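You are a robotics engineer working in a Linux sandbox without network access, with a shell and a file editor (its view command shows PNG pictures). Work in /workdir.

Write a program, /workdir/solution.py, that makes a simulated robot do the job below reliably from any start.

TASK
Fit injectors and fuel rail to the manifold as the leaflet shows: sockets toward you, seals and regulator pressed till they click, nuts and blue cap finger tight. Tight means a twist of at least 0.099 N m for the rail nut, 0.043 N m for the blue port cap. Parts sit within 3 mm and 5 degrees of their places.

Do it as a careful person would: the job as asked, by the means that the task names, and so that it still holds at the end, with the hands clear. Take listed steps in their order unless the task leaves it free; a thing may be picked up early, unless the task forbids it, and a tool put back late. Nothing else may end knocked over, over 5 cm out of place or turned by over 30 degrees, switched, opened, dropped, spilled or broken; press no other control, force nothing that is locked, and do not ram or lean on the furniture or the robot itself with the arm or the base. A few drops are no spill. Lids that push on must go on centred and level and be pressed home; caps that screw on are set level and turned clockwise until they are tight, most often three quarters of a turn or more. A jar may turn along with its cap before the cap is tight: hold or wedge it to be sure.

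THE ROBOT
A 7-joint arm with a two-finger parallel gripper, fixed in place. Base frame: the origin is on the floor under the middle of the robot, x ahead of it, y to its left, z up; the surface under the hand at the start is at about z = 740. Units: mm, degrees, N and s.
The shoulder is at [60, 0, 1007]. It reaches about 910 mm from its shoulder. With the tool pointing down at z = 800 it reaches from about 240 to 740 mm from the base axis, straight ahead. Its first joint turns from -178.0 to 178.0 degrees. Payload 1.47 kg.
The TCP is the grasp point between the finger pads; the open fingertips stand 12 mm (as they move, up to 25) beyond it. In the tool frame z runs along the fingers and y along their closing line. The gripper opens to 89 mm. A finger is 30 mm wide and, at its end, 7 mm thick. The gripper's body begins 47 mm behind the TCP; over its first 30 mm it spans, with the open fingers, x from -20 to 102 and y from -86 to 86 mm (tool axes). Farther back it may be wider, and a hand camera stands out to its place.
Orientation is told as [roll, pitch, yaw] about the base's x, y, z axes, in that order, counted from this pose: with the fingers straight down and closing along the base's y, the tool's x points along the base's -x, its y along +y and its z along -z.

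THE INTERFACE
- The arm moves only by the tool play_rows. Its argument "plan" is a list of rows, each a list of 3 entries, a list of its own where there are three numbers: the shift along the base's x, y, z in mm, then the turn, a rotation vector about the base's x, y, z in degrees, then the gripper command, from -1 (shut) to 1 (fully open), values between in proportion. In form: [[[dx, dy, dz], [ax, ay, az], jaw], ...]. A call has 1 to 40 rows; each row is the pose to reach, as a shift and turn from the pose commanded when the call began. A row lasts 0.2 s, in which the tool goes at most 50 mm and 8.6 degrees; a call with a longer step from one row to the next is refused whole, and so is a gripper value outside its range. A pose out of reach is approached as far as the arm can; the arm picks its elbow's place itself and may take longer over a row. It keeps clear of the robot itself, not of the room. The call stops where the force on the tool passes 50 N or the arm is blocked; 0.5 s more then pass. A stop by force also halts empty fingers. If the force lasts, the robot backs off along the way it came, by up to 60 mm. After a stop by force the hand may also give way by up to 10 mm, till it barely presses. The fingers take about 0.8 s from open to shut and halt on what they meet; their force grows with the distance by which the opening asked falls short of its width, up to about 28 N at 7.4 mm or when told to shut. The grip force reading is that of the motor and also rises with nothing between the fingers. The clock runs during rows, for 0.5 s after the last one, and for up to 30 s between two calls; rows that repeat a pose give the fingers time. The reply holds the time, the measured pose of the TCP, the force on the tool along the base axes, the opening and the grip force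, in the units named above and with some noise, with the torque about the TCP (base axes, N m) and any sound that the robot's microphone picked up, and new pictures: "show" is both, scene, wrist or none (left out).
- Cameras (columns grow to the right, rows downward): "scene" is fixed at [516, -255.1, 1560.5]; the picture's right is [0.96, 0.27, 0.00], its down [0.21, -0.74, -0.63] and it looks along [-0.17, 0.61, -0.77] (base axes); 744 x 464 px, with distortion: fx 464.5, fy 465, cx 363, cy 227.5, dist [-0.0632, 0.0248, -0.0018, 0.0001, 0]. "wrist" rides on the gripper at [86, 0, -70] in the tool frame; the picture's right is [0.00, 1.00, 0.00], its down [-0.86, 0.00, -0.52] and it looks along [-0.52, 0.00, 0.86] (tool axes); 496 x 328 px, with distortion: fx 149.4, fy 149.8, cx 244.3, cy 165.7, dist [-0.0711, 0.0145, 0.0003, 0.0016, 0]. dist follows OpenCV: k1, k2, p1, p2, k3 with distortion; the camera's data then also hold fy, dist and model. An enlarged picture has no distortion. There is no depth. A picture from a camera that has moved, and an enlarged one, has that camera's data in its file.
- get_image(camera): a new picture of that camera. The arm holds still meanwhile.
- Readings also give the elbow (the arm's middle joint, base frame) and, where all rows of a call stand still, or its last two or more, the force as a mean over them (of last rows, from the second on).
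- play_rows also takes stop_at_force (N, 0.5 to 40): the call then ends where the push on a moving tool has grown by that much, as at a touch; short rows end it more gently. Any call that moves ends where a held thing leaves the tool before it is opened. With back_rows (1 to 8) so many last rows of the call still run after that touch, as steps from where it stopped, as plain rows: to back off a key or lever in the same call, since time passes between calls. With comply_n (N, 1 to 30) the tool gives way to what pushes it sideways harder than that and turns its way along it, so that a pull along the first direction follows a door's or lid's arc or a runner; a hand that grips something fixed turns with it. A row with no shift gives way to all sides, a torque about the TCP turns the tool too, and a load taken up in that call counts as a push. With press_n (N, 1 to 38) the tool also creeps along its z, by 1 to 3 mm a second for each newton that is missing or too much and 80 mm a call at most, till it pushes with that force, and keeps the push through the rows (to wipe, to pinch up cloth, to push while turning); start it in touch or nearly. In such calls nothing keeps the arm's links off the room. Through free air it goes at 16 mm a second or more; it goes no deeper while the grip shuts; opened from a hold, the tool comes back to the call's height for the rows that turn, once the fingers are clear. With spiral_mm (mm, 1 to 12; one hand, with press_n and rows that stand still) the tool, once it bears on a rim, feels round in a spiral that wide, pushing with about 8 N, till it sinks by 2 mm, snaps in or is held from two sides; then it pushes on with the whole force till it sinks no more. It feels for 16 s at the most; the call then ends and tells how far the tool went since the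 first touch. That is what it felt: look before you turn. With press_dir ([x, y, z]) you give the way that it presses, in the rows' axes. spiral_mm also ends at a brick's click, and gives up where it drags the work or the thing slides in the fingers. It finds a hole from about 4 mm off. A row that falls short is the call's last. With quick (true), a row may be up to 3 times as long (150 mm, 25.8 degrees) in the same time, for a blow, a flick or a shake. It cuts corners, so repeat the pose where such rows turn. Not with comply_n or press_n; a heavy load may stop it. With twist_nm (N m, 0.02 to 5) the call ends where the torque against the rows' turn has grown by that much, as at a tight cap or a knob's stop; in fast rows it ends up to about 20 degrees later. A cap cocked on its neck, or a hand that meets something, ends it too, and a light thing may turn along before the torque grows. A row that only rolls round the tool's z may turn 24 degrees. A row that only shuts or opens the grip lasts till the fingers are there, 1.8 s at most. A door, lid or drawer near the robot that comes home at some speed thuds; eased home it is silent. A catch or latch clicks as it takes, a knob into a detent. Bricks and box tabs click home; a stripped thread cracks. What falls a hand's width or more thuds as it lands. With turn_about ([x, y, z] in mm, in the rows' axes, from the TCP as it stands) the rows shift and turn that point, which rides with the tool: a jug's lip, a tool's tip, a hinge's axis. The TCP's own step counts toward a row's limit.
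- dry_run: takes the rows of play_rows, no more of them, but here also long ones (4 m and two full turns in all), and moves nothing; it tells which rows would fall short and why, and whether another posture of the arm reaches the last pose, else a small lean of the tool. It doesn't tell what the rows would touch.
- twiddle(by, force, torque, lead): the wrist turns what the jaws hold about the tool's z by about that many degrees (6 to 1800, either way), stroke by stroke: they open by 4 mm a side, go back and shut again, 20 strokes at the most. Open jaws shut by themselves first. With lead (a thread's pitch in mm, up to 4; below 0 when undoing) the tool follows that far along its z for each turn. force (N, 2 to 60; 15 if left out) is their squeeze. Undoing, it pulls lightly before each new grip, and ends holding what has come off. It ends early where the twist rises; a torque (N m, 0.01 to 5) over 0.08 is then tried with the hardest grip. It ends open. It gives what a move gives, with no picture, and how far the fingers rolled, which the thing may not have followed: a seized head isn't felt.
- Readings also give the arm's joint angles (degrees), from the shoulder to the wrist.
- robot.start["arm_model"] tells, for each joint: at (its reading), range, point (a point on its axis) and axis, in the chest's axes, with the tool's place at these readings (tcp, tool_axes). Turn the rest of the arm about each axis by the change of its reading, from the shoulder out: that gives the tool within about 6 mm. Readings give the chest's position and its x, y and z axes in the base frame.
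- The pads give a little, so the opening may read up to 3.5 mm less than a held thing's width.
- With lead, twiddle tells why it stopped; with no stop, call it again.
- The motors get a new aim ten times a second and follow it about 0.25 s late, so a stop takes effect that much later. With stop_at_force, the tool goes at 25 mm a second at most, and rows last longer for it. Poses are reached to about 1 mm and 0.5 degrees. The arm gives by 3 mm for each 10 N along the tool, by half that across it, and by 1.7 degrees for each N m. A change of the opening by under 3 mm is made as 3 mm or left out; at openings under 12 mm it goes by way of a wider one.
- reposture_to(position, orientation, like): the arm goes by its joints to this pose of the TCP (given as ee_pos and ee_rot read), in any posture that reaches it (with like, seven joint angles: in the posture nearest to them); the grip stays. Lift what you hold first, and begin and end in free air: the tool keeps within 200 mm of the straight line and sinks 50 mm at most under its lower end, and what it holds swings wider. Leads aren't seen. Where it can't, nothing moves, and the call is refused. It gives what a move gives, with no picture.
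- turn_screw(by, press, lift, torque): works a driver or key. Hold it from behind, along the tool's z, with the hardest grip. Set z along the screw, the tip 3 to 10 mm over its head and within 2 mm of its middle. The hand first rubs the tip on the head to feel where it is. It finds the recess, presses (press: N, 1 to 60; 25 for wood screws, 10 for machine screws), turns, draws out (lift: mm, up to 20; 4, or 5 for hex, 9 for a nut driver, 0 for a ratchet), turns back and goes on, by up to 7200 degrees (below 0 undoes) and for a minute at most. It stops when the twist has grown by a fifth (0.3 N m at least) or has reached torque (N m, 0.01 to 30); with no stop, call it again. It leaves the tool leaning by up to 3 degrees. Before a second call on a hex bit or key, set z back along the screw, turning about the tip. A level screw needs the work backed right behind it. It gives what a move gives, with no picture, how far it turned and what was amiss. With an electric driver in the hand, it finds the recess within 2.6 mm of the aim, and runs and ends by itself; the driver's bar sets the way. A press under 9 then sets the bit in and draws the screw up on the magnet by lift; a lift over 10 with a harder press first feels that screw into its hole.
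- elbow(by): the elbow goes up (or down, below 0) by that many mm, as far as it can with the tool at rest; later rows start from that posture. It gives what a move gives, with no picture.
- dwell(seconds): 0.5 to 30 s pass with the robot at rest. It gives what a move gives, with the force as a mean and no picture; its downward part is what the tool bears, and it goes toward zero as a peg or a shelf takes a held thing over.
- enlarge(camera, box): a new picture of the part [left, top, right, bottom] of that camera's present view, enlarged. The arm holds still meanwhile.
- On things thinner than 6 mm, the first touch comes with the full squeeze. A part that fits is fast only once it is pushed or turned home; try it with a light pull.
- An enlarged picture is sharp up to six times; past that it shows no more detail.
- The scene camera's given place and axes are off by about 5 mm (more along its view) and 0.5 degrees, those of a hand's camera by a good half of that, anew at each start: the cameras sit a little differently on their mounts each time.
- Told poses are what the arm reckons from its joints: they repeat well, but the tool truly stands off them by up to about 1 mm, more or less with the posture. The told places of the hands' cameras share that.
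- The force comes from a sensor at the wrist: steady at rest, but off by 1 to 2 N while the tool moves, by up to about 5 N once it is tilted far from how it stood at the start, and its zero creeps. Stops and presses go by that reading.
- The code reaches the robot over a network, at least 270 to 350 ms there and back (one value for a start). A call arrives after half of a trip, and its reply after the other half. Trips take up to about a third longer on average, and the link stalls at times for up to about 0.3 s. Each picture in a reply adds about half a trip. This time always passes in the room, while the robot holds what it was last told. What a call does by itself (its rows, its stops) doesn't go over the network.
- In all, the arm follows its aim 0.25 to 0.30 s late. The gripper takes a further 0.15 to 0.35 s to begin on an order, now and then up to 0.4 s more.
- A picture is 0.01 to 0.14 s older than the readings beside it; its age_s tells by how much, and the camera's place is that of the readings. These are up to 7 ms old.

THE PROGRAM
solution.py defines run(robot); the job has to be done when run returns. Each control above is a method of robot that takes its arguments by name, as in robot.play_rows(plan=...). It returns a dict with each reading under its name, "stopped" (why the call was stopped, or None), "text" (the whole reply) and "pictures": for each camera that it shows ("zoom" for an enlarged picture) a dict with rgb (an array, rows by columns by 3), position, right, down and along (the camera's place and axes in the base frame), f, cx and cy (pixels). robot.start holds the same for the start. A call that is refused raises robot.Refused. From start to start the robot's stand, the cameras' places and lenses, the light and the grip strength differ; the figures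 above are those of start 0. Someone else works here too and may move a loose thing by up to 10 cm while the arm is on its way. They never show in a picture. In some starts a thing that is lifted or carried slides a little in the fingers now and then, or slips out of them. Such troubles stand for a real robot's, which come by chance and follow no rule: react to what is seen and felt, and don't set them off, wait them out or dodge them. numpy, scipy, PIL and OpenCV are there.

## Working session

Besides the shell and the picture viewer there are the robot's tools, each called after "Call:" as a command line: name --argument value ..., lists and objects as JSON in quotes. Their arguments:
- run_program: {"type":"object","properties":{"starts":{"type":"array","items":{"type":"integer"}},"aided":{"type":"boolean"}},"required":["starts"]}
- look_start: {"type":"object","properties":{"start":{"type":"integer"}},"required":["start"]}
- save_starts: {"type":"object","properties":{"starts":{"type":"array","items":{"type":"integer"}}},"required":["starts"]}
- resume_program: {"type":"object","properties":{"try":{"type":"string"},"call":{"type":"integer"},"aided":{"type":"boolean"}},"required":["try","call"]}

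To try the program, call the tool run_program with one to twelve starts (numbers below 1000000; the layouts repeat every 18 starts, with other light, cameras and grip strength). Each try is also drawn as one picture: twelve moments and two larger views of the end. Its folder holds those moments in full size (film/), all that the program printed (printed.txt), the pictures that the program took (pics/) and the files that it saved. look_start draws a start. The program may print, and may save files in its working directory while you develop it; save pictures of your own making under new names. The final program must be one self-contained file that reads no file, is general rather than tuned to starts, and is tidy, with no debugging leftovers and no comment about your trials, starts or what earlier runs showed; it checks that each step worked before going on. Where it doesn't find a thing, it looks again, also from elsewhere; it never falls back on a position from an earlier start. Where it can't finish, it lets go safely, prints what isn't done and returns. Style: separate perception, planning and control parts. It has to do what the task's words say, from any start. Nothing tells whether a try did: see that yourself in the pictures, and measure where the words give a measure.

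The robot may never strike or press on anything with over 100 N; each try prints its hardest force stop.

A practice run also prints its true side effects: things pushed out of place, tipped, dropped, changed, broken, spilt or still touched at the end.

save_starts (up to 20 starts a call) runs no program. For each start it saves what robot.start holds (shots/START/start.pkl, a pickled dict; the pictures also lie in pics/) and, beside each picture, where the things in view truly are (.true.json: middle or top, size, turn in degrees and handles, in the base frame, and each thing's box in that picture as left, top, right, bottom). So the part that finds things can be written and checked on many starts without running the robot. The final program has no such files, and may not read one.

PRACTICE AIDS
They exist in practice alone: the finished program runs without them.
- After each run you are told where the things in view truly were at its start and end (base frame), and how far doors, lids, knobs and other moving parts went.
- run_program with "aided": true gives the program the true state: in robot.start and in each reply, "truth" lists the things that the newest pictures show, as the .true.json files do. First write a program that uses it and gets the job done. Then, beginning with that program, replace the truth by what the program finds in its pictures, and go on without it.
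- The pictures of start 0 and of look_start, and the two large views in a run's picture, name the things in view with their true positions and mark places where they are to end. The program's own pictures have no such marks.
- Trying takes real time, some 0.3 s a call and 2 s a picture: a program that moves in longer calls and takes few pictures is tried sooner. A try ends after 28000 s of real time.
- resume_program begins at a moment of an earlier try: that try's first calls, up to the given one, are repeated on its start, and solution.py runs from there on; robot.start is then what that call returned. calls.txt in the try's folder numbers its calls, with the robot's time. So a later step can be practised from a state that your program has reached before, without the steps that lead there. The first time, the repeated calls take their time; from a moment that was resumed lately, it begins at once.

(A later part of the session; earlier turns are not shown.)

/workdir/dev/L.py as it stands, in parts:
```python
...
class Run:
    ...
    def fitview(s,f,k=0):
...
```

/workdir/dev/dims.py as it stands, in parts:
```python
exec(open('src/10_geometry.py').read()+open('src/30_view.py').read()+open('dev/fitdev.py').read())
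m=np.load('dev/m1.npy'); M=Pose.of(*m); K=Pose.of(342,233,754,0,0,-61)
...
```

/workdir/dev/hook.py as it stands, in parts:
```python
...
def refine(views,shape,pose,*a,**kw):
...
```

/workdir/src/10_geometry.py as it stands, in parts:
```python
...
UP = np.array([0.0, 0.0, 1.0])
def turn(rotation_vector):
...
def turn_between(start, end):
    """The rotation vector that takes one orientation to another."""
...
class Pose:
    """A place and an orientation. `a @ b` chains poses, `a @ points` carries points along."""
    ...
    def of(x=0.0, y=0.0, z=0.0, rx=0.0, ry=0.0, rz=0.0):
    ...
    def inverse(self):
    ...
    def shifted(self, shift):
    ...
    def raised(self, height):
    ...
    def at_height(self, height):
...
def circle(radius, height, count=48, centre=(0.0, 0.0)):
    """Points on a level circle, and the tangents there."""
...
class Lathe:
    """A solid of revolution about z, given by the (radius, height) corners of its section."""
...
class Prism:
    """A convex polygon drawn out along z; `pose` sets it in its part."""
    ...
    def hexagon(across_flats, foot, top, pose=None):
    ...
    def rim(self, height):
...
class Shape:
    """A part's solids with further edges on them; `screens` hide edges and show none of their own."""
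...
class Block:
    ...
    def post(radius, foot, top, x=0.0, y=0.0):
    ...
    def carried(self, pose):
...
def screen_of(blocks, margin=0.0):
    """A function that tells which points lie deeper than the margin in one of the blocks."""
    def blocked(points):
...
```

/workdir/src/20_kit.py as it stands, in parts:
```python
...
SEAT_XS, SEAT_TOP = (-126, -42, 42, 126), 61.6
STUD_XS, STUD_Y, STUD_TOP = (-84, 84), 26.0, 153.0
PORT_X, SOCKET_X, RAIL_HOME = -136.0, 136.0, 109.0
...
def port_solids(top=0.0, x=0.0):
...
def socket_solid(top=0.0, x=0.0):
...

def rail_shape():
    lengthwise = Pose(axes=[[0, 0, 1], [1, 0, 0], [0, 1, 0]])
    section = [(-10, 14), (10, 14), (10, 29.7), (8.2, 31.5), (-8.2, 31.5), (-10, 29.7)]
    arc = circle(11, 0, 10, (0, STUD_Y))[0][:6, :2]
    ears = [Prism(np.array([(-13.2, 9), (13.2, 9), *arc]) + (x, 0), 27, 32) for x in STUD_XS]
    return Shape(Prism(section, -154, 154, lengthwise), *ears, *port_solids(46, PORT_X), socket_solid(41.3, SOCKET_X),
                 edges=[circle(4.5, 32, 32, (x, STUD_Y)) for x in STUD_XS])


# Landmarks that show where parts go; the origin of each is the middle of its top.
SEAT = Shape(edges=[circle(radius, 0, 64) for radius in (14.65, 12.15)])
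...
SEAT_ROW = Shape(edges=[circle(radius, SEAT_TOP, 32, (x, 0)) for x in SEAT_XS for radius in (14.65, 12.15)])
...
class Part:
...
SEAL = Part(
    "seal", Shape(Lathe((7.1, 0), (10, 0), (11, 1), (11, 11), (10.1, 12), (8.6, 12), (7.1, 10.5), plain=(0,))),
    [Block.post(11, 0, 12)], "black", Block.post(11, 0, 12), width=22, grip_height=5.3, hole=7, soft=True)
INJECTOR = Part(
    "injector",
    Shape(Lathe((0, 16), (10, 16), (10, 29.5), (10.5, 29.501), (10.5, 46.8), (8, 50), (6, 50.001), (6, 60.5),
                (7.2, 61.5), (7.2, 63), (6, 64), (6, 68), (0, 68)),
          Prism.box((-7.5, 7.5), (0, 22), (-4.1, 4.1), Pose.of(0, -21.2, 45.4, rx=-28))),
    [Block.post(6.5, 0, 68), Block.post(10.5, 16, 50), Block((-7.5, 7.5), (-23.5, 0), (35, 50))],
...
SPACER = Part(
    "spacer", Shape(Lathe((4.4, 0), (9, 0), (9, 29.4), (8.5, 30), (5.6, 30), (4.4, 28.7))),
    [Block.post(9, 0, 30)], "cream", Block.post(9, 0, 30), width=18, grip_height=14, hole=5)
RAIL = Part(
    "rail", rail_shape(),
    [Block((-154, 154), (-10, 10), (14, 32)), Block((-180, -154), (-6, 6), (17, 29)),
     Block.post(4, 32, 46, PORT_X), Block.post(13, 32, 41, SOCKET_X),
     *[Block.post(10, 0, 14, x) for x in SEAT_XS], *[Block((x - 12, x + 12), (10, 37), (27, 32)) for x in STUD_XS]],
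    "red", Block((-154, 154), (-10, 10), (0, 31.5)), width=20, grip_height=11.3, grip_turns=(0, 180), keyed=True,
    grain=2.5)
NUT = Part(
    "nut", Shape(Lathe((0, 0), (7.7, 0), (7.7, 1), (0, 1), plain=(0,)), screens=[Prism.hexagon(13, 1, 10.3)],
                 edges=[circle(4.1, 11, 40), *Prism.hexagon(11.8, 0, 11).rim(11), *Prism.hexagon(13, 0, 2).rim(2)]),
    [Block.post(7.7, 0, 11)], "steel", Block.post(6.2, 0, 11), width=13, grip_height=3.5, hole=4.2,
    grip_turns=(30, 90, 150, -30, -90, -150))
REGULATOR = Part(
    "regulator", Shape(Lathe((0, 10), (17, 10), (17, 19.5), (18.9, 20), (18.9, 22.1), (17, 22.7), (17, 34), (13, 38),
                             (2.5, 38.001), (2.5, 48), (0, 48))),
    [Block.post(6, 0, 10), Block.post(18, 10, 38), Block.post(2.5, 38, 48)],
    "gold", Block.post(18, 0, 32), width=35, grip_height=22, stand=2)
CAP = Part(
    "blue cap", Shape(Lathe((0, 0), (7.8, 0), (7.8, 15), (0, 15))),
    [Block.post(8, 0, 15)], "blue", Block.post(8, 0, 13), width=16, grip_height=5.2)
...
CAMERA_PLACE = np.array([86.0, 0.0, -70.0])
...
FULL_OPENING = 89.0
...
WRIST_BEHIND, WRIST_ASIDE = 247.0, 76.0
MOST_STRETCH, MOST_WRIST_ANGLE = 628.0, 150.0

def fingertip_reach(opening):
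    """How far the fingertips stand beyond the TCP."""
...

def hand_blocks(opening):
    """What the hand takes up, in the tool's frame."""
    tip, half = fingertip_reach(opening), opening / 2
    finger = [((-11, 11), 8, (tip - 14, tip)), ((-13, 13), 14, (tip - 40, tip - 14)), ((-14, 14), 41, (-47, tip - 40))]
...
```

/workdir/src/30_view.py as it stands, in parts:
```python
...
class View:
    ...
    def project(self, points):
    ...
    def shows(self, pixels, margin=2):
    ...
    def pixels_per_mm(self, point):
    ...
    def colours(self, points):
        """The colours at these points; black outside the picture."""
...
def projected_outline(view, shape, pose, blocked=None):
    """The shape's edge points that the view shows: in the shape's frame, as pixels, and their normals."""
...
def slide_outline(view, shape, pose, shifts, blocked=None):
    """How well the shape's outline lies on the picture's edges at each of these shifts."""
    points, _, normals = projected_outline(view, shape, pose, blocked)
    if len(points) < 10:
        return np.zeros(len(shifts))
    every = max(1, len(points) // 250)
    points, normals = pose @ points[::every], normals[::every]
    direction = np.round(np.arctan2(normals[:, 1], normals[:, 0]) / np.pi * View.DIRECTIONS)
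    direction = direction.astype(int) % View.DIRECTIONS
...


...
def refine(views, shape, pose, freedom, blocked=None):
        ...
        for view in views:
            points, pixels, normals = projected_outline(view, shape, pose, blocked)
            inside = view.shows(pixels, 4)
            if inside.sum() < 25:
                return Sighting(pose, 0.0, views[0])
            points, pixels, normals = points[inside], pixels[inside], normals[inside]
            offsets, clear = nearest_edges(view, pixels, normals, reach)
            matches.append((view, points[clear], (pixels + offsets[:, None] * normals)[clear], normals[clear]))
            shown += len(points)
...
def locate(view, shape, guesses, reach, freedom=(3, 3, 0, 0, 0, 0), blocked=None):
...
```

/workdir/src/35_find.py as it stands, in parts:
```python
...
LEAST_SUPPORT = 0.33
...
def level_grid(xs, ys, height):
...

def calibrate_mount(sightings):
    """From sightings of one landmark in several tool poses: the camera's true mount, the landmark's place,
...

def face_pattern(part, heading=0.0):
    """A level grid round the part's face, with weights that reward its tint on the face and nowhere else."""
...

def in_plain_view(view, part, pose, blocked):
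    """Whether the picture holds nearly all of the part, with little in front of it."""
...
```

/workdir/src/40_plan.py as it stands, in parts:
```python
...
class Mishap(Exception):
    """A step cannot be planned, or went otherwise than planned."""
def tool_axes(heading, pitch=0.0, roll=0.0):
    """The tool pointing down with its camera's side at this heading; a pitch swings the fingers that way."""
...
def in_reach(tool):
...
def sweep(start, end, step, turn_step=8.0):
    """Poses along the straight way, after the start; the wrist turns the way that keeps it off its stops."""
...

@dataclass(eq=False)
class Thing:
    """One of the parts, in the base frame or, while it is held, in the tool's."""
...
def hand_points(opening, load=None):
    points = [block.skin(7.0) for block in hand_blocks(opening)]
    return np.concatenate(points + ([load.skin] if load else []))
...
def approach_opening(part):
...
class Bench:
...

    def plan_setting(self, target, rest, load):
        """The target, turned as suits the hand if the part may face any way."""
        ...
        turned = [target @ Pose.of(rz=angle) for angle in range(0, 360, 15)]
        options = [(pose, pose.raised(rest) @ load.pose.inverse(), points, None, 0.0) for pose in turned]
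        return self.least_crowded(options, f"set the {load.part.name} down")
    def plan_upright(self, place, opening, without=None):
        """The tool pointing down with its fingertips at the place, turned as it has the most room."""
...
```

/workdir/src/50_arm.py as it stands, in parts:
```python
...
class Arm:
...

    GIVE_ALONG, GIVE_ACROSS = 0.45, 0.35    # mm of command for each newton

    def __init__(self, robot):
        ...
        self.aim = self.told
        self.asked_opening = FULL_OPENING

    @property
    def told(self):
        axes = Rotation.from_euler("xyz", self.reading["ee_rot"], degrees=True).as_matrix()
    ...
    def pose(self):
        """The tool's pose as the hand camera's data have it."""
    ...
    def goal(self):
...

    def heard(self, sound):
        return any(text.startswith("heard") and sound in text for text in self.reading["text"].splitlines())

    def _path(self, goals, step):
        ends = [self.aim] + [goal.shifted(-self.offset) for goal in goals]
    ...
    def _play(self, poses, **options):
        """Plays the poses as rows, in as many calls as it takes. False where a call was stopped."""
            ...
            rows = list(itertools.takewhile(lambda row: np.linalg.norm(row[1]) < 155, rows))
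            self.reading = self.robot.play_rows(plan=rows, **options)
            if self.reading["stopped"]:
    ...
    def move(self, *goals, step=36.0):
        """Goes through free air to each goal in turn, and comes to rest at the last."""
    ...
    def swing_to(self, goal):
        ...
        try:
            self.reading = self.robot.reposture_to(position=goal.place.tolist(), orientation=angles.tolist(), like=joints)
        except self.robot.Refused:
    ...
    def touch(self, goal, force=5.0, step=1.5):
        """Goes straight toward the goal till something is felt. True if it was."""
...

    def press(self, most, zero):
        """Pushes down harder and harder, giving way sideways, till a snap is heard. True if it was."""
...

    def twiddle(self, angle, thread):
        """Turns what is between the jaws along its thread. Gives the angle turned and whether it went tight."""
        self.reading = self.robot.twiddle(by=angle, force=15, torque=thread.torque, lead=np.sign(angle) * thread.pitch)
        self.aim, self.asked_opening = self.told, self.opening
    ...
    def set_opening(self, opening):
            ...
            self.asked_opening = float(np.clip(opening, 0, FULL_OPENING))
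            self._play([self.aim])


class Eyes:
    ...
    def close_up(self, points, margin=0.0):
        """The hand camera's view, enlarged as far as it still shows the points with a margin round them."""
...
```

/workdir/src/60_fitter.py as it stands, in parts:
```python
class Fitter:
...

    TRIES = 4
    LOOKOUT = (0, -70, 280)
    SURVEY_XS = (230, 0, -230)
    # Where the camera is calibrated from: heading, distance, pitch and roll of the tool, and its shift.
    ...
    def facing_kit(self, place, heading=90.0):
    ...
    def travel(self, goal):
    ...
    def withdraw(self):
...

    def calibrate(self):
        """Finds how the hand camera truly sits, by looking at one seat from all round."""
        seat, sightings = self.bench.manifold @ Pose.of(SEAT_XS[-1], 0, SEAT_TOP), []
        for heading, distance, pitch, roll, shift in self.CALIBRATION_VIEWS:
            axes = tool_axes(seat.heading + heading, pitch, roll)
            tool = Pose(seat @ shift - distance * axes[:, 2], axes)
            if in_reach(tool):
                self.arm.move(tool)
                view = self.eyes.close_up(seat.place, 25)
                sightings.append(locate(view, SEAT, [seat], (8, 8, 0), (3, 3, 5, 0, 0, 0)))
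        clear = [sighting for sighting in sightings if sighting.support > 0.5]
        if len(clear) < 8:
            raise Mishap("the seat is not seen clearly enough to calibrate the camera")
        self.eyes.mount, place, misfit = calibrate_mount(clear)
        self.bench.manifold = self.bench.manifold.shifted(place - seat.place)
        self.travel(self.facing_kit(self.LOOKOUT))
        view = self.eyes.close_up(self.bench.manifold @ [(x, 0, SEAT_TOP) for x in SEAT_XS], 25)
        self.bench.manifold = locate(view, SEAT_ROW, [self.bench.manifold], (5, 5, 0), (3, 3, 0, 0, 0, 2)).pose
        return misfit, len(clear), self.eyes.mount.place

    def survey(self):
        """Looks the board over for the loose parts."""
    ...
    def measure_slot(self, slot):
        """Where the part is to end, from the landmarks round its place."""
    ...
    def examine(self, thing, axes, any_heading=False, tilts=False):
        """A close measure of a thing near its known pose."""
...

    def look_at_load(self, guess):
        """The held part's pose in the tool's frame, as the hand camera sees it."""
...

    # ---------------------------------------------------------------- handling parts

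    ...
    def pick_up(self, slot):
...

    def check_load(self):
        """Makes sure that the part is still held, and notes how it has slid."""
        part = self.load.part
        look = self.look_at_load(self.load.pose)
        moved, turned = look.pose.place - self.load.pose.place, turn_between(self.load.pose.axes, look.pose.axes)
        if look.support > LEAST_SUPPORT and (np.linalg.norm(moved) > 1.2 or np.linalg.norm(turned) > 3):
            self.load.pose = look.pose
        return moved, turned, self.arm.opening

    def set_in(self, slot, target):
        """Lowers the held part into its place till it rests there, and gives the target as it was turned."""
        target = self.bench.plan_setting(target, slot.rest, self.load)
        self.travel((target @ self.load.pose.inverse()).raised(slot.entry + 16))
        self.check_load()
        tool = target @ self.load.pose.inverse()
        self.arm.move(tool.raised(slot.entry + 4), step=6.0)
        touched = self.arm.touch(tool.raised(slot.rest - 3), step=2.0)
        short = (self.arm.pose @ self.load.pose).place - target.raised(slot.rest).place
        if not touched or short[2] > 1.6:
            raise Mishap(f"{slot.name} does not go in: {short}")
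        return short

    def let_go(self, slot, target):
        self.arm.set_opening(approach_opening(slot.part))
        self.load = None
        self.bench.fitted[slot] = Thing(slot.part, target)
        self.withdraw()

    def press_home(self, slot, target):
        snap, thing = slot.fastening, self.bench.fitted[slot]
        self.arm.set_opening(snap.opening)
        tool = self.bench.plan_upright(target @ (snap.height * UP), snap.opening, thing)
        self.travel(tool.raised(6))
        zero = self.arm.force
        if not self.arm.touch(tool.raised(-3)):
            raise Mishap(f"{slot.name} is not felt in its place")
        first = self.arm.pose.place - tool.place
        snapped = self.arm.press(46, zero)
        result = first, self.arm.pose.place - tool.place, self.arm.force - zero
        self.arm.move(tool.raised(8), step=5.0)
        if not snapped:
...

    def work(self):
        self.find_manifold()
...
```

View /workdir/v/m.png

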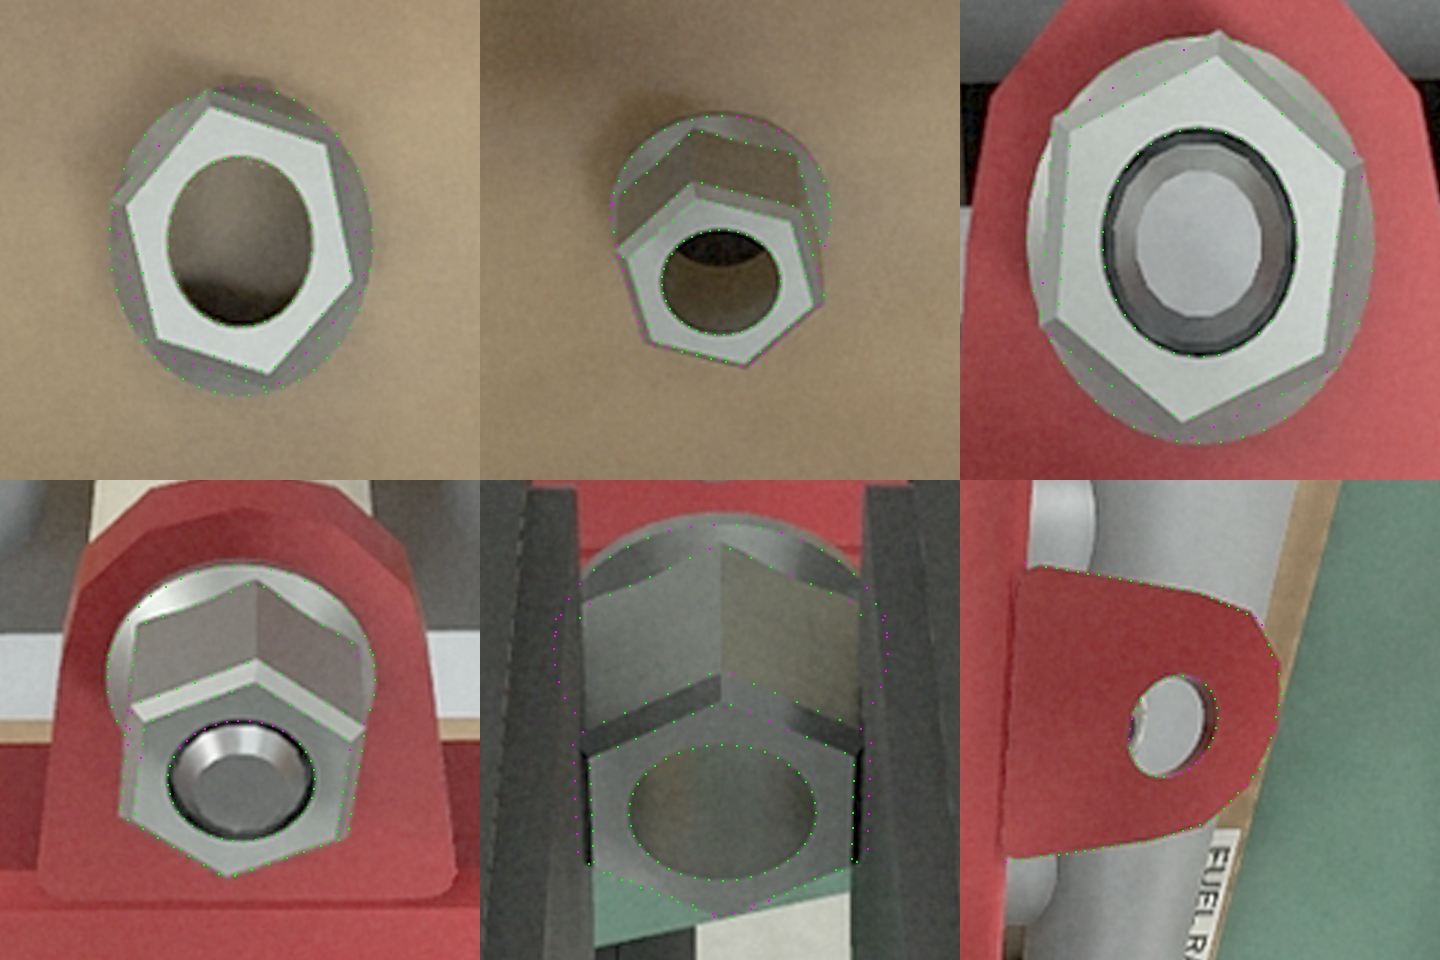

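```bash
cd /workdir; cp -r src /workdir/dev/src_v1; python - <<'E'
import re
def sub(f,a,b,n=1):
    s=open(f).read(); assert s.count(a)>=1,(f,a); open(f,'w').write(s.replace(a,b,n))
g='src/10_geometry.py'
sub(g,'''@dataclass
class Block:''','''class Gripped:
    """A shape as it sits at `pose` between fingers that squeeze it along y to this share of its width."""

    def __init__(self, shape, pose, share):
        self.shape, self.pose, self.scale = shape, pose, np.array([1.0, share, 1.0])

    def outline(self, eye, blocked):
        points, tangents = self.shape.outline(self.pose.inverse() @ (eye / self.scale),
                                              lambda sight: blocked(self.pose @ sight * self.scale))
        return self.pose @ points * self.scale, tangents @ self.pose.axes.T * self.scale


@dataclass
class Block:''')
k='src/20_kit.py'
s=open(k).read()
a=s.index('def rail_shape'); b=s.index('# Landmarks that')
s=s[:a]+'''def ear_solid(x):
    arc = circle(11, 0, 10, (0, STUD_Y))[0][:6, :2]
    return Prism(np.array([(-13.2, 9), (13.2, 9), *arc]) + (x, 0), 27, 32)


def rail_shape():
    lengthwise = Pose(axes=[[0, 0, 1], [1, 0, 0], [0, 1, 0]])
    section = [(-10, 14), (10, 14), (10, 29.7), (8.2, 31.5), (-8.2, 31.5), (-10, 29.7)]
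    return Shape(Prism(section, -154, 154, lengthwise), *map(ear_solid, STUD_XS), *port_solids(46, PORT_X),
                 socket_solid(41.3, SOCKET_X), edges=EAR_HOLES)


EAR_HOLES = [circle(4.5, 32, 32, (x, STUD_Y)) for x in STUD_XS]
RAIL_EARS = Shape(edges=EAR_HOLES + [edge for x in STUD_XS for edge in ear_solid(x).rim(32)[1:]])

'''+s[b:]
a=s.index('    "nut", Shape('); b=s.index('    [Block.post(7.7, 0, 11)]')
s=s[:a]+'''    "nut", Shape(Lathe((0, 0), (7.87, 0), (7.87, 0.8), (0, 0.8), plain=(0,)), screens=[NUT_BODY],
                 edges=[circle(4.1, 11, 40), *Prism.hexagon(11.4, 10, 11).rim(11), *NUT_BODY.rim(10), *NUT_BODY.rim(1.7)]),
'''+s[b:]
s=s.replace('NUT = Part(','NUT_BODY = Prism.hexagon(12.95, 0.8, 10)\nNUT = Part(')
open(k,'w').write(s)

f='src/35_find.py'
sub(f,'''def in_plain_view(''','''def locate_load(view, tool, part, held, opening):
    """Fits a part, last known at the pose `held` in the tool's frame, to the view of it between the fingers.

    One view tells little of the distance, so a slide across the fingers is believed only where it fits far better.
    """
    pads = Pose((fingertip_reach(opening) - 5) * UP)
    fingers = screen_of([block.carried(tool) for block in hand_blocks(opening + 1)])
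    tilt = 4 * (part.top > 20)
    guesses = [tool @ pads @ Pose.of(ry=angle) for angle in range(-2 * tilt, 2 * tilt + 1, 2)]
    if part is RAIL:
        shape = Gripped(RAIL_EARS, pads.inverse() @ held, 1.0)
        best = locate(view, shape, guesses, (5, 1, 0), (2, 0.5, 0, 0, tilt, 0), fingers)
    else:
        shares = {1.0, min(opening / part.width, 1.0)} if part.soft else {1.0}
        shapes = [Gripped(part.shape, pads.inverse() @ held, share) for share in shares]
        fits = [(locate(view, shape, guesses, (0, 1, 6), (0, 0.5, 2, 0, tilt, 0), fingers), shape) for shape in shapes]
        best, shape = max(fits, key=lambda fit: fit[0].support)
        across = refine([view], shape, best.pose, (2, 0.5, 2, 0, tilt, 0), fingers)
        if across.support > best.support + 0.12:
            best = across
    return replace(best, pose=tool.inverse() @ best.pose @ shape.pose)


def in_plain_view(''')

a_='src/50_arm.py'
sub(a_,'''        self.asked_opening = FULL_OPENING

''','''        self.asked_opening = FULL_OPENING
        self.sounds = ""        # all that was heard since this was last cleared

''')
s=open(a_).read()
a=s.index('    def heard('); b=s.index('    def _path(')
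s=s[:a]+'''    def _call(self, control, **arguments):
        self.reading = control(**arguments)
        self.sounds += " ".join(re.findall(r"^heard:.*", self.reading["text"], re.MULTILINE))

'''+s[b:]
s=s.replace("self.reading = self.robot.play_rows(plan=rows, **options)","self._call(self.robot.play_rows, plan=rows, **options)")
s=s.replace("self.reading = self.robot.reposture_to(position=","self._call(self.robot.reposture_to, position=")
s=s.replace("self.reading = self.robot.twiddle(by=","self._call(self.robot.twiddle, by=")
a=s.index('    def press('); b=s.index('    def twiddle(')
s=s[:a]+'''    def push(self, most):
        """Pushes down harder and harder, giving way sideways, then eases off. True if what it bore on gave way."""
        start, zero, snaps = self.told.place[2], self.force, self.sounds.count("snap")
        for _ in range(24):
            force = self.force - zero
            gave_way = self.sounds.count("snap") > snaps or start - self.told.place[2] > 2.5 + force[2] / 20
            if gave_way or force[2] > most:
                break
            shift = self.GIVE_ACROSS * force
            shift[2] = -np.clip(self.GIVE_ALONG * (most + 1 - force[2]), 1.0, 3.5)
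            self._play([self.aim.shifted(shift)] * 3, stop_at_force=self.JOLT)
        self._play(sweep(self.aim, Pose(self.told.place, self.aim.axes), 8.0))
        return gave_way

    def feel_down(self, bottom, force):
        """Goes down, but not past the bottom, till the force takes it no farther. True if it came to bear."""
        for _ in range(5):
            bottom = self.goal.at_height(bottom.place[2])
            if not self.touch(bottom, step=2.0):
                return False
            if not self.push(force):
                break
        return True

'''+s[b:]
s=s.replace('''    GIVE_ALONG, GIVE_ACROSS = 0.45, 0.35    # mm of command for each newton
''','''    GIVE_ALONG, GIVE_ACROSS = 0.6, 0.35     # mm of command for each newton
    JOLT = 14.0                             # a rise of the force in one step of a push that ends the step
''')
s=s.replace('''            self._play([self.aim])
''','''            if not self._play([self.aim]):
                self._play([self.aim] * 4)
''')
open(a_,'w').write(s)

F='src/60_fitter.py'
s=open(F).read()
a=s.index('    def calibrate('); b=s.index('    def survey(')
s=s[:a]+'''    def calibrate(self):
        """Finds how the hand camera truly sits, by looking at one seat from all round."""
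        seat, views = self.bench.manifold @ Pose.of(SEAT_XS[-1], 0, SEAT_TOP), []
        for heading, distance, pitch, roll, shift in self.CALIBRATION_VIEWS:
            axes = tool_axes(seat.heading + heading, pitch, roll)
            tool = Pose(seat @ shift - distance * axes[:, 2], axes)
            if in_reach(tool):
                self.arm.move(tool)
                views.append(self.eyes.close_up(seat.place, 32))
        self.eyes.mount, place, count = calibrate_mount(views, seat)
        if count < 8:
            raise Mishap("the seat is not seen clearly enough to calibrate the camera")
        self.bench.manifold = self.bench.manifold.shifted(place - seat.place)
        self.travel(self.facing_kit(self.LOOKOUT))
        view = self.eyes.close_up(self.bench.manifold @ [(x, 0, SEAT_TOP) for x in SEAT_XS], 25)
        self.bench.manifold = locate(view, SEAT_ROW, [self.bench.manifold], (5, 5, 0), (3, 3, 0, 0, 0, 2)).pose
        return count, self.eyes.mount.place

'''+s[b:]
a=s.index('    def look_at_load('); b=s.index('    # ---------------------------------------------------------------- handling parts')
s=s[:a]+s[b:]
a=s.index('    def check_load('); b=s.index('    def work(')
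s=s[:a]+'''    def check_load(self):
        """Makes sure that the part is still held, and notes how it has slid."""
        load, skin = self.load, self.load.skin
        if self.arm.opening > load.part.width / 2:
            view = self.eyes.close_up(self.arm.pose @ skin[(skin[:, 0] > -25) & (skin[:, 0] < 105)], 6)
            sighting = locate_load(view, self.arm.pose, load.part, load.pose, self.arm.opening)
            if sighting.support > LEAST_SUPPORT:
                before, load.pose = load.pose, sighting.pose
                return load.pose.place - before.place, turn_between(before.axes, load.pose.axes), self.arm.opening, sighting
            if not load.part.soft:
                return sighting
        self.load = None
        raise Mishap(f"the {load.part.name} has slipped out of the fingers")

    def lower(self, rest, entry):
        """Brings the held part to rest at this pose; it starts to go on `entry` above it. Gives how high it stays."""
        self.travel((rest @ self.load.pose.inverse()).raised(entry + 16))
        self.check_load()
        tool = rest @ self.load.pose.inverse()
        self.arm.move(tool.raised(entry + 4), step=6.0)
        if not self.arm.feel_down(tool.raised(-8), self.SEATING_FORCE):
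            raise Mishap(f"the {self.load.part.name} finds nothing to rest on")
        return (self.arm.pose @ self.load.pose).place - rest.place

    def set_in(self, slot, target):
        rest = self.bench.plan_setting(target.raised(slot.rest), self.load)
        for _ in range(2):
            if self.lower(rest, slot.entry - slot.rest)[2] < 2.4:
                return
        raise Mishap(f"{slot.name} does not go in")

    def let_go(self):
        """Opens the fingers and draws them clear. Gives the thing as it was left."""
        thing = Thing(self.load.part, self.arm.pose @ self.load.pose)
        self.arm.set_opening(approach_opening(thing.part))
        self.load = None
        return thing

    def put_back(self):
        self.lower(self.load_origin, 20.0)
        self.bench.loose.append(self.let_go())
        self.withdraw()

    def press_home(self, slot):
        snap, thing = slot.fastening, self.bench.fitted[slot]
        self.arm.set_opening(snap.opening)
        tool = self.bench.plan_upright(thing.pose @ (snap.height * UP), snap.opening, thing)
        self.travel(tool.raised(6))
        if not self.arm.touch(tool.raised(-8)):
            raise Mishap(f"{slot.name} is not felt in its place")
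        first = self.arm.pose.place - tool.place
        if "snap" not in self.arm.sounds:
            self.arm.push(self.PRESSING_FORCE)
        result = first, self.arm.pose.place - tool.place
        self.arm.move(tool.raised(8), step=5.0)
        if "snap" not in self.arm.sounds:
            raise Mishap(f"{slot.name} does not click")
        return result

    def screw_home(self, slot, target):
        thread, turned = slot.fastening, 0.0
        start = self.arm.goal
        for _ in range(8):
            angle, tight = self.arm.twiddle(720, thread)
            turned += angle
            if tight:
                return turned, self.arm.pose.place - start.place
            self.arm.move(start.raised(-min(thread.pitch * turned / 360, slot.rest)), step=5.0)
        raise Mishap(f"{slot.name} does not go tight")

    def inspect(self, slot, place):
        """Makes sure by a close look that the part sits at this pose."""
        thing = self.bench.fitted[slot]
        thing.pose = place if thing.part.keyed else Pose(place.place, turn(thing.pose.heading * UP))
        axes = tool_axes(self.bench.manifold.heading + 90)
        sighting = self.examine(thing, axes, any_heading=slot.part is NUT, tilts=True)
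        off = place.inverse() @ sighting.pose
        return off.place, off.lean, off.heading, sighting.support

    def recover(self):
        self.withdraw()
        if self.load:
            try:
                return self.put_back()
            except Mishap:
                self.withdraw()
        self.survey()

    def retry(self, step, *arguments):
        for tries_left in reversed(range(self.TRIES)):
            try:
                return step(*arguments)
            except Mishap:
                if not tries_left:
                    raise
                self.recover()

    def bring(self, slot):
        target = self.measure_slot(slot)
        self.pick_up(slot)
        self.arm.sounds = ""
        self.set_in(slot, target)
        return target

    def fit(self, slot):
        target = self.retry(self.bring, slot)
        if isinstance(slot.fastening, Thread):
            self.screw_home(slot, target)
        self.bench.fitted[slot] = self.let_go()
        self.withdraw()
        if isinstance(slot.fastening, Snap):
            self.inspect(slot, target.raised(slot.rest))
            self.press_home(slot)
        self.inspect(slot, target)

'''+s[b:]
s=s.replace("    TRIES = 4\n","    TRIES = 4\n    SEATING_FORCE, PRESSING_FORCE = 9.0, 45.0\n")
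open(F,'w').write(s)

sub('src/40_plan.py','''    def plan_setting(self, target, rest, load):''','''    def plan_setting(self, target, load):''')
sub('src/40_plan.py','''pose.raised(rest) @ load.pose.inverse()''','''pose @ load.pose.inverse()''')
s=open(f).read()
a=s.index('def calibrate_mount'); b=s.index('def face_pattern')
s=s[:a]+'''def fit_mount(sightings):
    """From sightings of one landmark in several tool poses: the camera's true mount and the landmark's place."""
    first = sightings[0].pose.place
    pixels = [sighting.view.project(sighting.pose.place) for sighting in sightings]

    def misfit(values):
        place, gaps = first + values[6:], []
        for sighting, pixel in zip(sightings, pixels):
            view = sighting.view
            view.camera = view.told @ Pose.of(*values[:6])
            gaps.append((view.project(place) - pixel) / view.pixels_per_mm(place) / 0.15)
        return np.concatenate(gaps + [values[:6] / [2, 2, 2, 0.3, 0.3, 0.3]])

    values = least_squares(misfit, np.zeros(9), loss="soft_l1", f_scale=2).x
    return Pose.of(*values[:6]), first + values[6:]


def calibrate_mount(views, seat):
    """From views of one seat: the camera's true mount, the seat's place, and how many views bear these out."""
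    mount, clear = Pose(), []
    for reach, heights in ((18, (0, -5, 5)), (2, (0,)), (1, (0,))):
        guesses = [seat.raised(height) for height in heights]
        sightings = [locate(view, SEAT, guesses, (reach, reach, 0), (3, 3, 5, 0, 0, 0)) for view in views]
        clear = [sighting for sighting in sightings if sighting.support > 0.55]
        if len(clear) < 4:
            break
        mount, place = fit_mount(clear)
        seat = Pose(place, seat.axes)
        for view in views:
            view.camera = view.told @ mount
    return mount, seat.place, len(clear)


'''+s[b:]
open(f,'w').write(s)
E
cat > dev/t4.py <<'E'
exec(open('/workdir/dev/L.py').read())
for n in (4,0,2,8):
    R=Run(f'016_start{n}'); ids=[i for i,p in enumerate(R.pics) if p['stack'][-1:]==['calibrate']][:12]
    seat=Pose(*R.fits[0]['pose'])@Pose.of(126,0,61.6); t=time.time()
    m,p,c=calibrate_mount([R.view(i) for i in ids],seat); print(n,m.place,turn_between(np.eye(3),m.axes),R.K.inverse()@p,c,time.time()-t)
A=np.array([[0,1,0],[1,0,0],[0,0,-1.]])
Z={'SEAL':30.6,'INJECTOR':60.6,'SPACER':39.2,'NUT':28.4,'REGULATOR':46.4,'RAIL':36.05}
for n in (0,2,7,8,9):
    R=Run(f'016_start{n}'); out=[]; t=time.time()
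    for f in R.fits:
        if 'look_at_load' not in f['stack']: continue
        i=f['id'][0]; v=R.fitview(f); tool=R.tool(i); tool=tool.shifted(v.told.place-tool@CAMERA_PLACE); nm=f['shape'].split('.')[0]
        g=Pose((0,0,Z[nm]),(tool.inverse()@Pose(*f['pose'])).axes.round())
        if abs(np.abs(g.axes).sum()-3)>.1: continue
        s=locate_load(v,tool,eval(nm),g,R.pics[i]['reading']['grip_width']); d=s.pose.place-g.place
        out.append(f"{nm[:3]}#{i}({d[0]:.1f},{d[1]:.1f},{d[2]:.1f}|{turn_between(g.axes,s.pose.axes)[1]:.1f} s{s.support:.2f})")
    print(n,*out,round((time.time()-t)/len(out),1))
E
python dev/t4.py
```

```text
4 [-1.98 -0.43 -6.04] [ 0.23 -0.12 -0.68] [125.44   0.72  61.33] 12 6.763697624206543
0 [-0.36 -1.69  2.6 ] [0.13 0.14 0.12] [125.71  -0.44  61.52] 12 6.377323389053345
2 [ 0.48 -0.6   3.71] [-0.03  0.    0.44] [126.83   1.79  61.27] 12 5.416751146316528
8 [1.99 0.13 0.21] [ 0.05 -0.37  0.  ] [126.34   2.26  60.81] 12 6.073750019073486
0 SEA#23(0.0,0.2,1.2|0.0 s0.70) SEA#36(0.0,-0.1,0.2|0.0 s0.57) SEA#43(-0.0,0.2,0.6|0.0 s0.77) 0.2
2 SEA#22(0.0,0.5,0.9|0.0 s0.61) SEA#29(0.0,0.6,-0.0|0.0 s0.76) SEA#36(0.9,0.5,0.1|0.0 s0.70) SEA#43(-0.0,0.5,0.8|0.0 s0.71) INJ#50(-0.2,0.5,-0.2|-0.3 s0.57) INJ#57(-0.3,0.5,-0.7|-0.4 s0.52) INJ#58(-0.2,0.5,-0.6|-0.3 s0.51) INJ#59(-0.2,0.5,-0.4|-0.3 s0.56) INJ#60(-0.2,0.5,-0.4|-0.2 s0.56) INJ#67(-0.2,0.7,-0.3|-0.3 s0.53) INJ#74(-0.1,0.5,-0.0|-0.2 s0.57) SPA#81(-1.2,0.6,0.9|-0.3 s0.73) SPA#88(-0.1,0.5,-0.0|-0.2 s0.71) SPA#89(-0.1,0.5,0.0|-0.3 s0.69) RAI#98(-0.3,0.4,0.1|-9.9 s0.29) NUT#110(-0.0,0.5,-0.0|0.0 s0.73) NUT#117(0.0,0.6,0.2|0.0 s0.75) REG#127(-0.1,0.6,0.1|-0.2 s0.80) REG#128(-0.0,0.6,0.1|-0.1 s0.80) REG#129(-0.1,0.5,-0.1|-0.2 s0.79) 0.4
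7 SEA#23(-0.0,0.2,0.6|0.0 s0.58) SEA#30(-0.0,0.1,1.9|0.0 s0.73) SEA#31(0.0,0.2,2.2|0.0 s0.70) SEA#38(-0.0,0.1,1.4|0.0 s0.63) SEA#45(-0.0,0.1,0.7|0.0 s0.70) INJ#52(0.2,0.0,0.3|0.3 s0.56) INJ#53(0.1,0.2,0.1|0.2 s0.57) INJ#54(0.1,0.1,0.1|0.1 s0.55) INJ#55(0.1,0.0,0.1|0.1 s0.55) INJ#62(-0.1,0.1,0.3|-0.2 s0.56) INJ#69(-0.2,0.2,-0.3|-0.3 s0.54) INJ#76(0.6,0.1,2.2|0.8 s0.58) INJ#77(0.6,-0.0,2.2|0.8 s0.56) SPA#84(-0.1,0.1,-0.2|-0.2 s0.62) SPA#85(0.1,0.1,-0.7|0.2 s0.57) SPA#86(0.0,0.1,-0.7|0.1 s0.56) SPA#87(0.1,0.3,-0.8|0.2 s0.56) 0.5
8 SEA#23(-0.0,0.4,0.6|0.0 s0.59) SEA#30(-0.0,0.2,0.3|0.0 s0.70) SEA#37(-0.0,0.2,2.5|0.0 s0.70) SEA#44(-0.0,0.5,0.6|0.0 s0.78) INJ#51(1.3,0.2,3.1|1.7 s0.58) INJ#58(0.0,0.3,-0.7|0.0 s0.57) INJ#65(-0.1,0.4,0.2|-0.2 s0.55) INJ#72(-0.1,0.3,-0.0|-0.1 s0.53) INJ#73(-0.1,0.2,-0.0|-0.1 s0.52) INJ#74(-0.1,0.3,-0.1|-0.2 s0.52) INJ#75(-0.0,0.3,0.0|-0.0 s0.52) 0.5
9 SEA#23(-0.0,0.2,0.7|0.0 s0.69) SEA#30(0.0,0.1,0.1|0.0 s0.81) SEA#37(-0.0,0.0,0.1|0.0 s0.59) SEA#44(0.0,0.1,-0.1|0.0 s0.59) INJ#51(0.0,0.0,0.7|0.0 s0.58) INJ#58(0.1,0.2,-0.1|0.1 s0.52) INJ#59(-0.1,0.2,-0.1|-0.1 s0.53) INJ#66(-0.1,0.1,0.2|-0.1 s0.53) INJ#73(0.0,0.0,0.2|0.1 s0.56) SPA#80(-0.0,0.1,0.4|-0.0 s0.63) SPA#87(-0.1,0.2,-0.4|-0.3 s0.61) SPA#88(-0.2,0.1,-0.5|-0.5 s0.58) SPA#89(-0.2,0.0,-0.5|-0.5 s0.58) SPA#90(-0.2,0.0,-0.3|-0.6 s0.57) 0.5
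```

```bash
cd /workdir; python - <<'E'
f='src/30_view.py'; s=open(f).read()
s=s.replace('''    points, _, normals = projected_outline(view, shape, pose, blocked)
    if len(points) < 10:
        return np.zeros(len(shifts))
    every = max(1, len(points) // 250)
    points, normals = pose @ points[::every], normals[::every]
''','''    points, pixels, normals = projected_outline(view, shape, pose, blocked)
    shown = np.flatnonzero(view.shows(pixels))
    if len(shown) < 10:
        return np.zeros(len(shifts))
    shown = shown[::max(1, len(shown) // 250)]
    points, normals = pose @ points[shown], normals[shown]
''')
open(f,'w').write(s)
E
python dev/t4.py | grep -o "RAI[^)]*)"
cat > dev/t5.py <<'E'
exec(open('/workdir/dev/L.py').read())
TR={SEAL:[(-207,-49+50*i) for i in range(4)],INJECTOR:[(-264,-49+50*i) for i in range(4)],SPACER:[(205,50),(205,100)],NUT:[(207,-49),(207,1)],RAIL:[(0,-90.7)],REGULATOR:[(262,75)],CAP:[(258,-15)]}
rows={}
for n in (0,1,2,3,5,6,7,8,9):
    R=Run(f'016_start{n}'); ids=[i for i,p in enumerate(R.pics) if p['stack'][-1:]==['survey']][:3]
    f=[f for f in R.fits if f['shape']=='SEAT_ROW'][-1]; K=Pose(*f['pose']); v=R.fitview(f); mount=v.told.inverse()@v.camera
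    vs=[R.view(i,mount) for i in ids]
    pts=K@level_grid(np.arange(-140,141,5),np.arange(50,80,5),68)
    c=vs[1].colours(pts); grey=np.median((c/c[...,1:2]).reshape(-1,3),0)
    out=f'{n} grey{np.log(grey[:2]/grey[1:])} '
    def stat(v,p):
        c=v.colours(p[None])[0]; l=np.log(c/grey+8); b=c.max(-1)/np.median(v.rgb.max(-1))
        return np.percentile(np.c_[l[:,:2]-l[:,1:],b],[20,50,80],axis=0)
    for p,ps in TR.items():
        for q in ps:
            v=vs[0] if q[0]>100 else vs[2] if q[0]<-100 else vs[1]
            grid,w=face_pattern(p); pts=(K@Pose.of(*q,p.stand))@grid[w>0]
            rows.setdefault(p.name,[]).append(stat(v,pts))
    for nm,pts in (('wood',level_grid(np.arange(170,285,3),np.arange(-110,-60,3),0)),('wood',level_grid(np.arange(170,195,2),np.arange(-40,110,3),0)),('table',level_grid(np.arange(310,380,3),np.arange(-100,60,3),-14))):
        rows.setdefault(nm,[]).append(stat(vs[0],K@pts.reshape(-1,3)))
    print(out)
for k,r in rows.items():
    r=np.array(r); print(f'{k:10s}',' | '.join(f"med {r[:,1,j].min():.2f}..{r[:,1,j].max():.2f} all {r[:,0,j].min():.2f}..{r[:,2,j].max():.2f}" for j in range(3)))
E
python dev/t5.py
```

```text
RAI#98(-0.3,-0.8,0.1|-7.0 s0.23)
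0 grey[0.07 0.1 ] 
1 grey[-0.03 -0.05] 
2 grey[-0.04  0.01] 
3 grey[-0.07 -0.05] 
5 grey[0.02 0.01] 
6 grey[0.   0.02] 
7 grey[0.01 0.01] 
8 grey[0.   0.04] 
9 grey[-0.02  0.07] 
seal       med 0.05..0.13 all 0.01..0.18 | med 0.04..0.15 all 0.01..0.23 | med 0.35..0.57 all 0.24..0.83
injector   med 0.01..0.16 all -0.05..0.20 | med 0.55..0.94 all 0.02..1.42 | med 0.85..1.22 all 0.78..1.73
spacer     med 0.04..0.05 all 0.03..0.06 | med 0.11..0.13 all 0.10..0.14 | med 1.44..1.79 all 1.29..1.88
nut        med -0.01..0.03 all -0.01..0.05 | med 0.01..0.05 all -0.00..0.08 | med 1.12..1.80 all 0.72..2.07
rail       med 1.00..1.06 all 0.87..1.14 | med -0.04..-0.02 all -0.05..0.03 | med 1.45..1.63 all 1.23..2.16
regulator  med 0.21..0.22 all 0.20..0.23 | med 0.83..0.86 all 0.77..0.94 | med 1.17..1.34 all 0.85..1.46
blue cap   med -0.25..-0.20 all -0.28..-0.06 | med -0.49..-0.44 all -0.51..-0.32 | med 1.17..1.46 all 1.02..1.49
wood       med 0.19..0.21 all 0.18..0.22 | med 0.23..0.29 all 0.21..0.30 | med 1.01..1.50 all 0.90..1.60
table      med -0.26..-0.24 all -0.27..-0.23 | med 0.15..0.16 all 0.14..0.17 | med 0.96..1.00 all 0.93..1.03
```

```bash
cd /workdir; python - <<'E'
k='src/20_kit.py'; s=open(k).read()
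a=s.index('def hand_blocks')
s=s[:a]+'''def finger_blocks(opening):
    """What the fingers take up, in the tool's frame."""
    tip, half = fingertip_reach(opening), opening / 2
    finger = [((-11, 11), 8, (tip - 14, tip)), ((-13, 13), 14, (tip - 40, tip - 14)), ((-14, 14), 41, (-47, tip - 40))]
    return [Block(x, y, z) for x, thickness, z in finger for y in ((half, half + thickness), (-half - thickness, -half))]
'''
s=s.replace('''MOST_STRETCH, MOST''','''HAND = [Block((-22, 22), (-58, 58), (-110, -47)), Block((22, 70), (-15, 15), (-100, -65)),
        Block((70, 102), (-15, 15), (-87, -53))]
MOST_STRETCH, MOST''',1)
open(k,'w').write(s)
f='src/35_find.py'; s=open(f).read(); s=s.replace('hand_blocks(opening + 1)','finger_blocks(opening + 1)'); open(f,'w').write(s)
f='src/40_plan.py'; s=open(f).read(); s=s.replace('for block in hand_blocks(opening)]','for block in HAND + finger_blocks(opening)]'); open(f,'w').write(s)
E
python dev/t4.py | grep -o "RAI[^)]*)"
```

```text
RAI#98(0.3,0.6,-0.0|0.1 s0.83)
```

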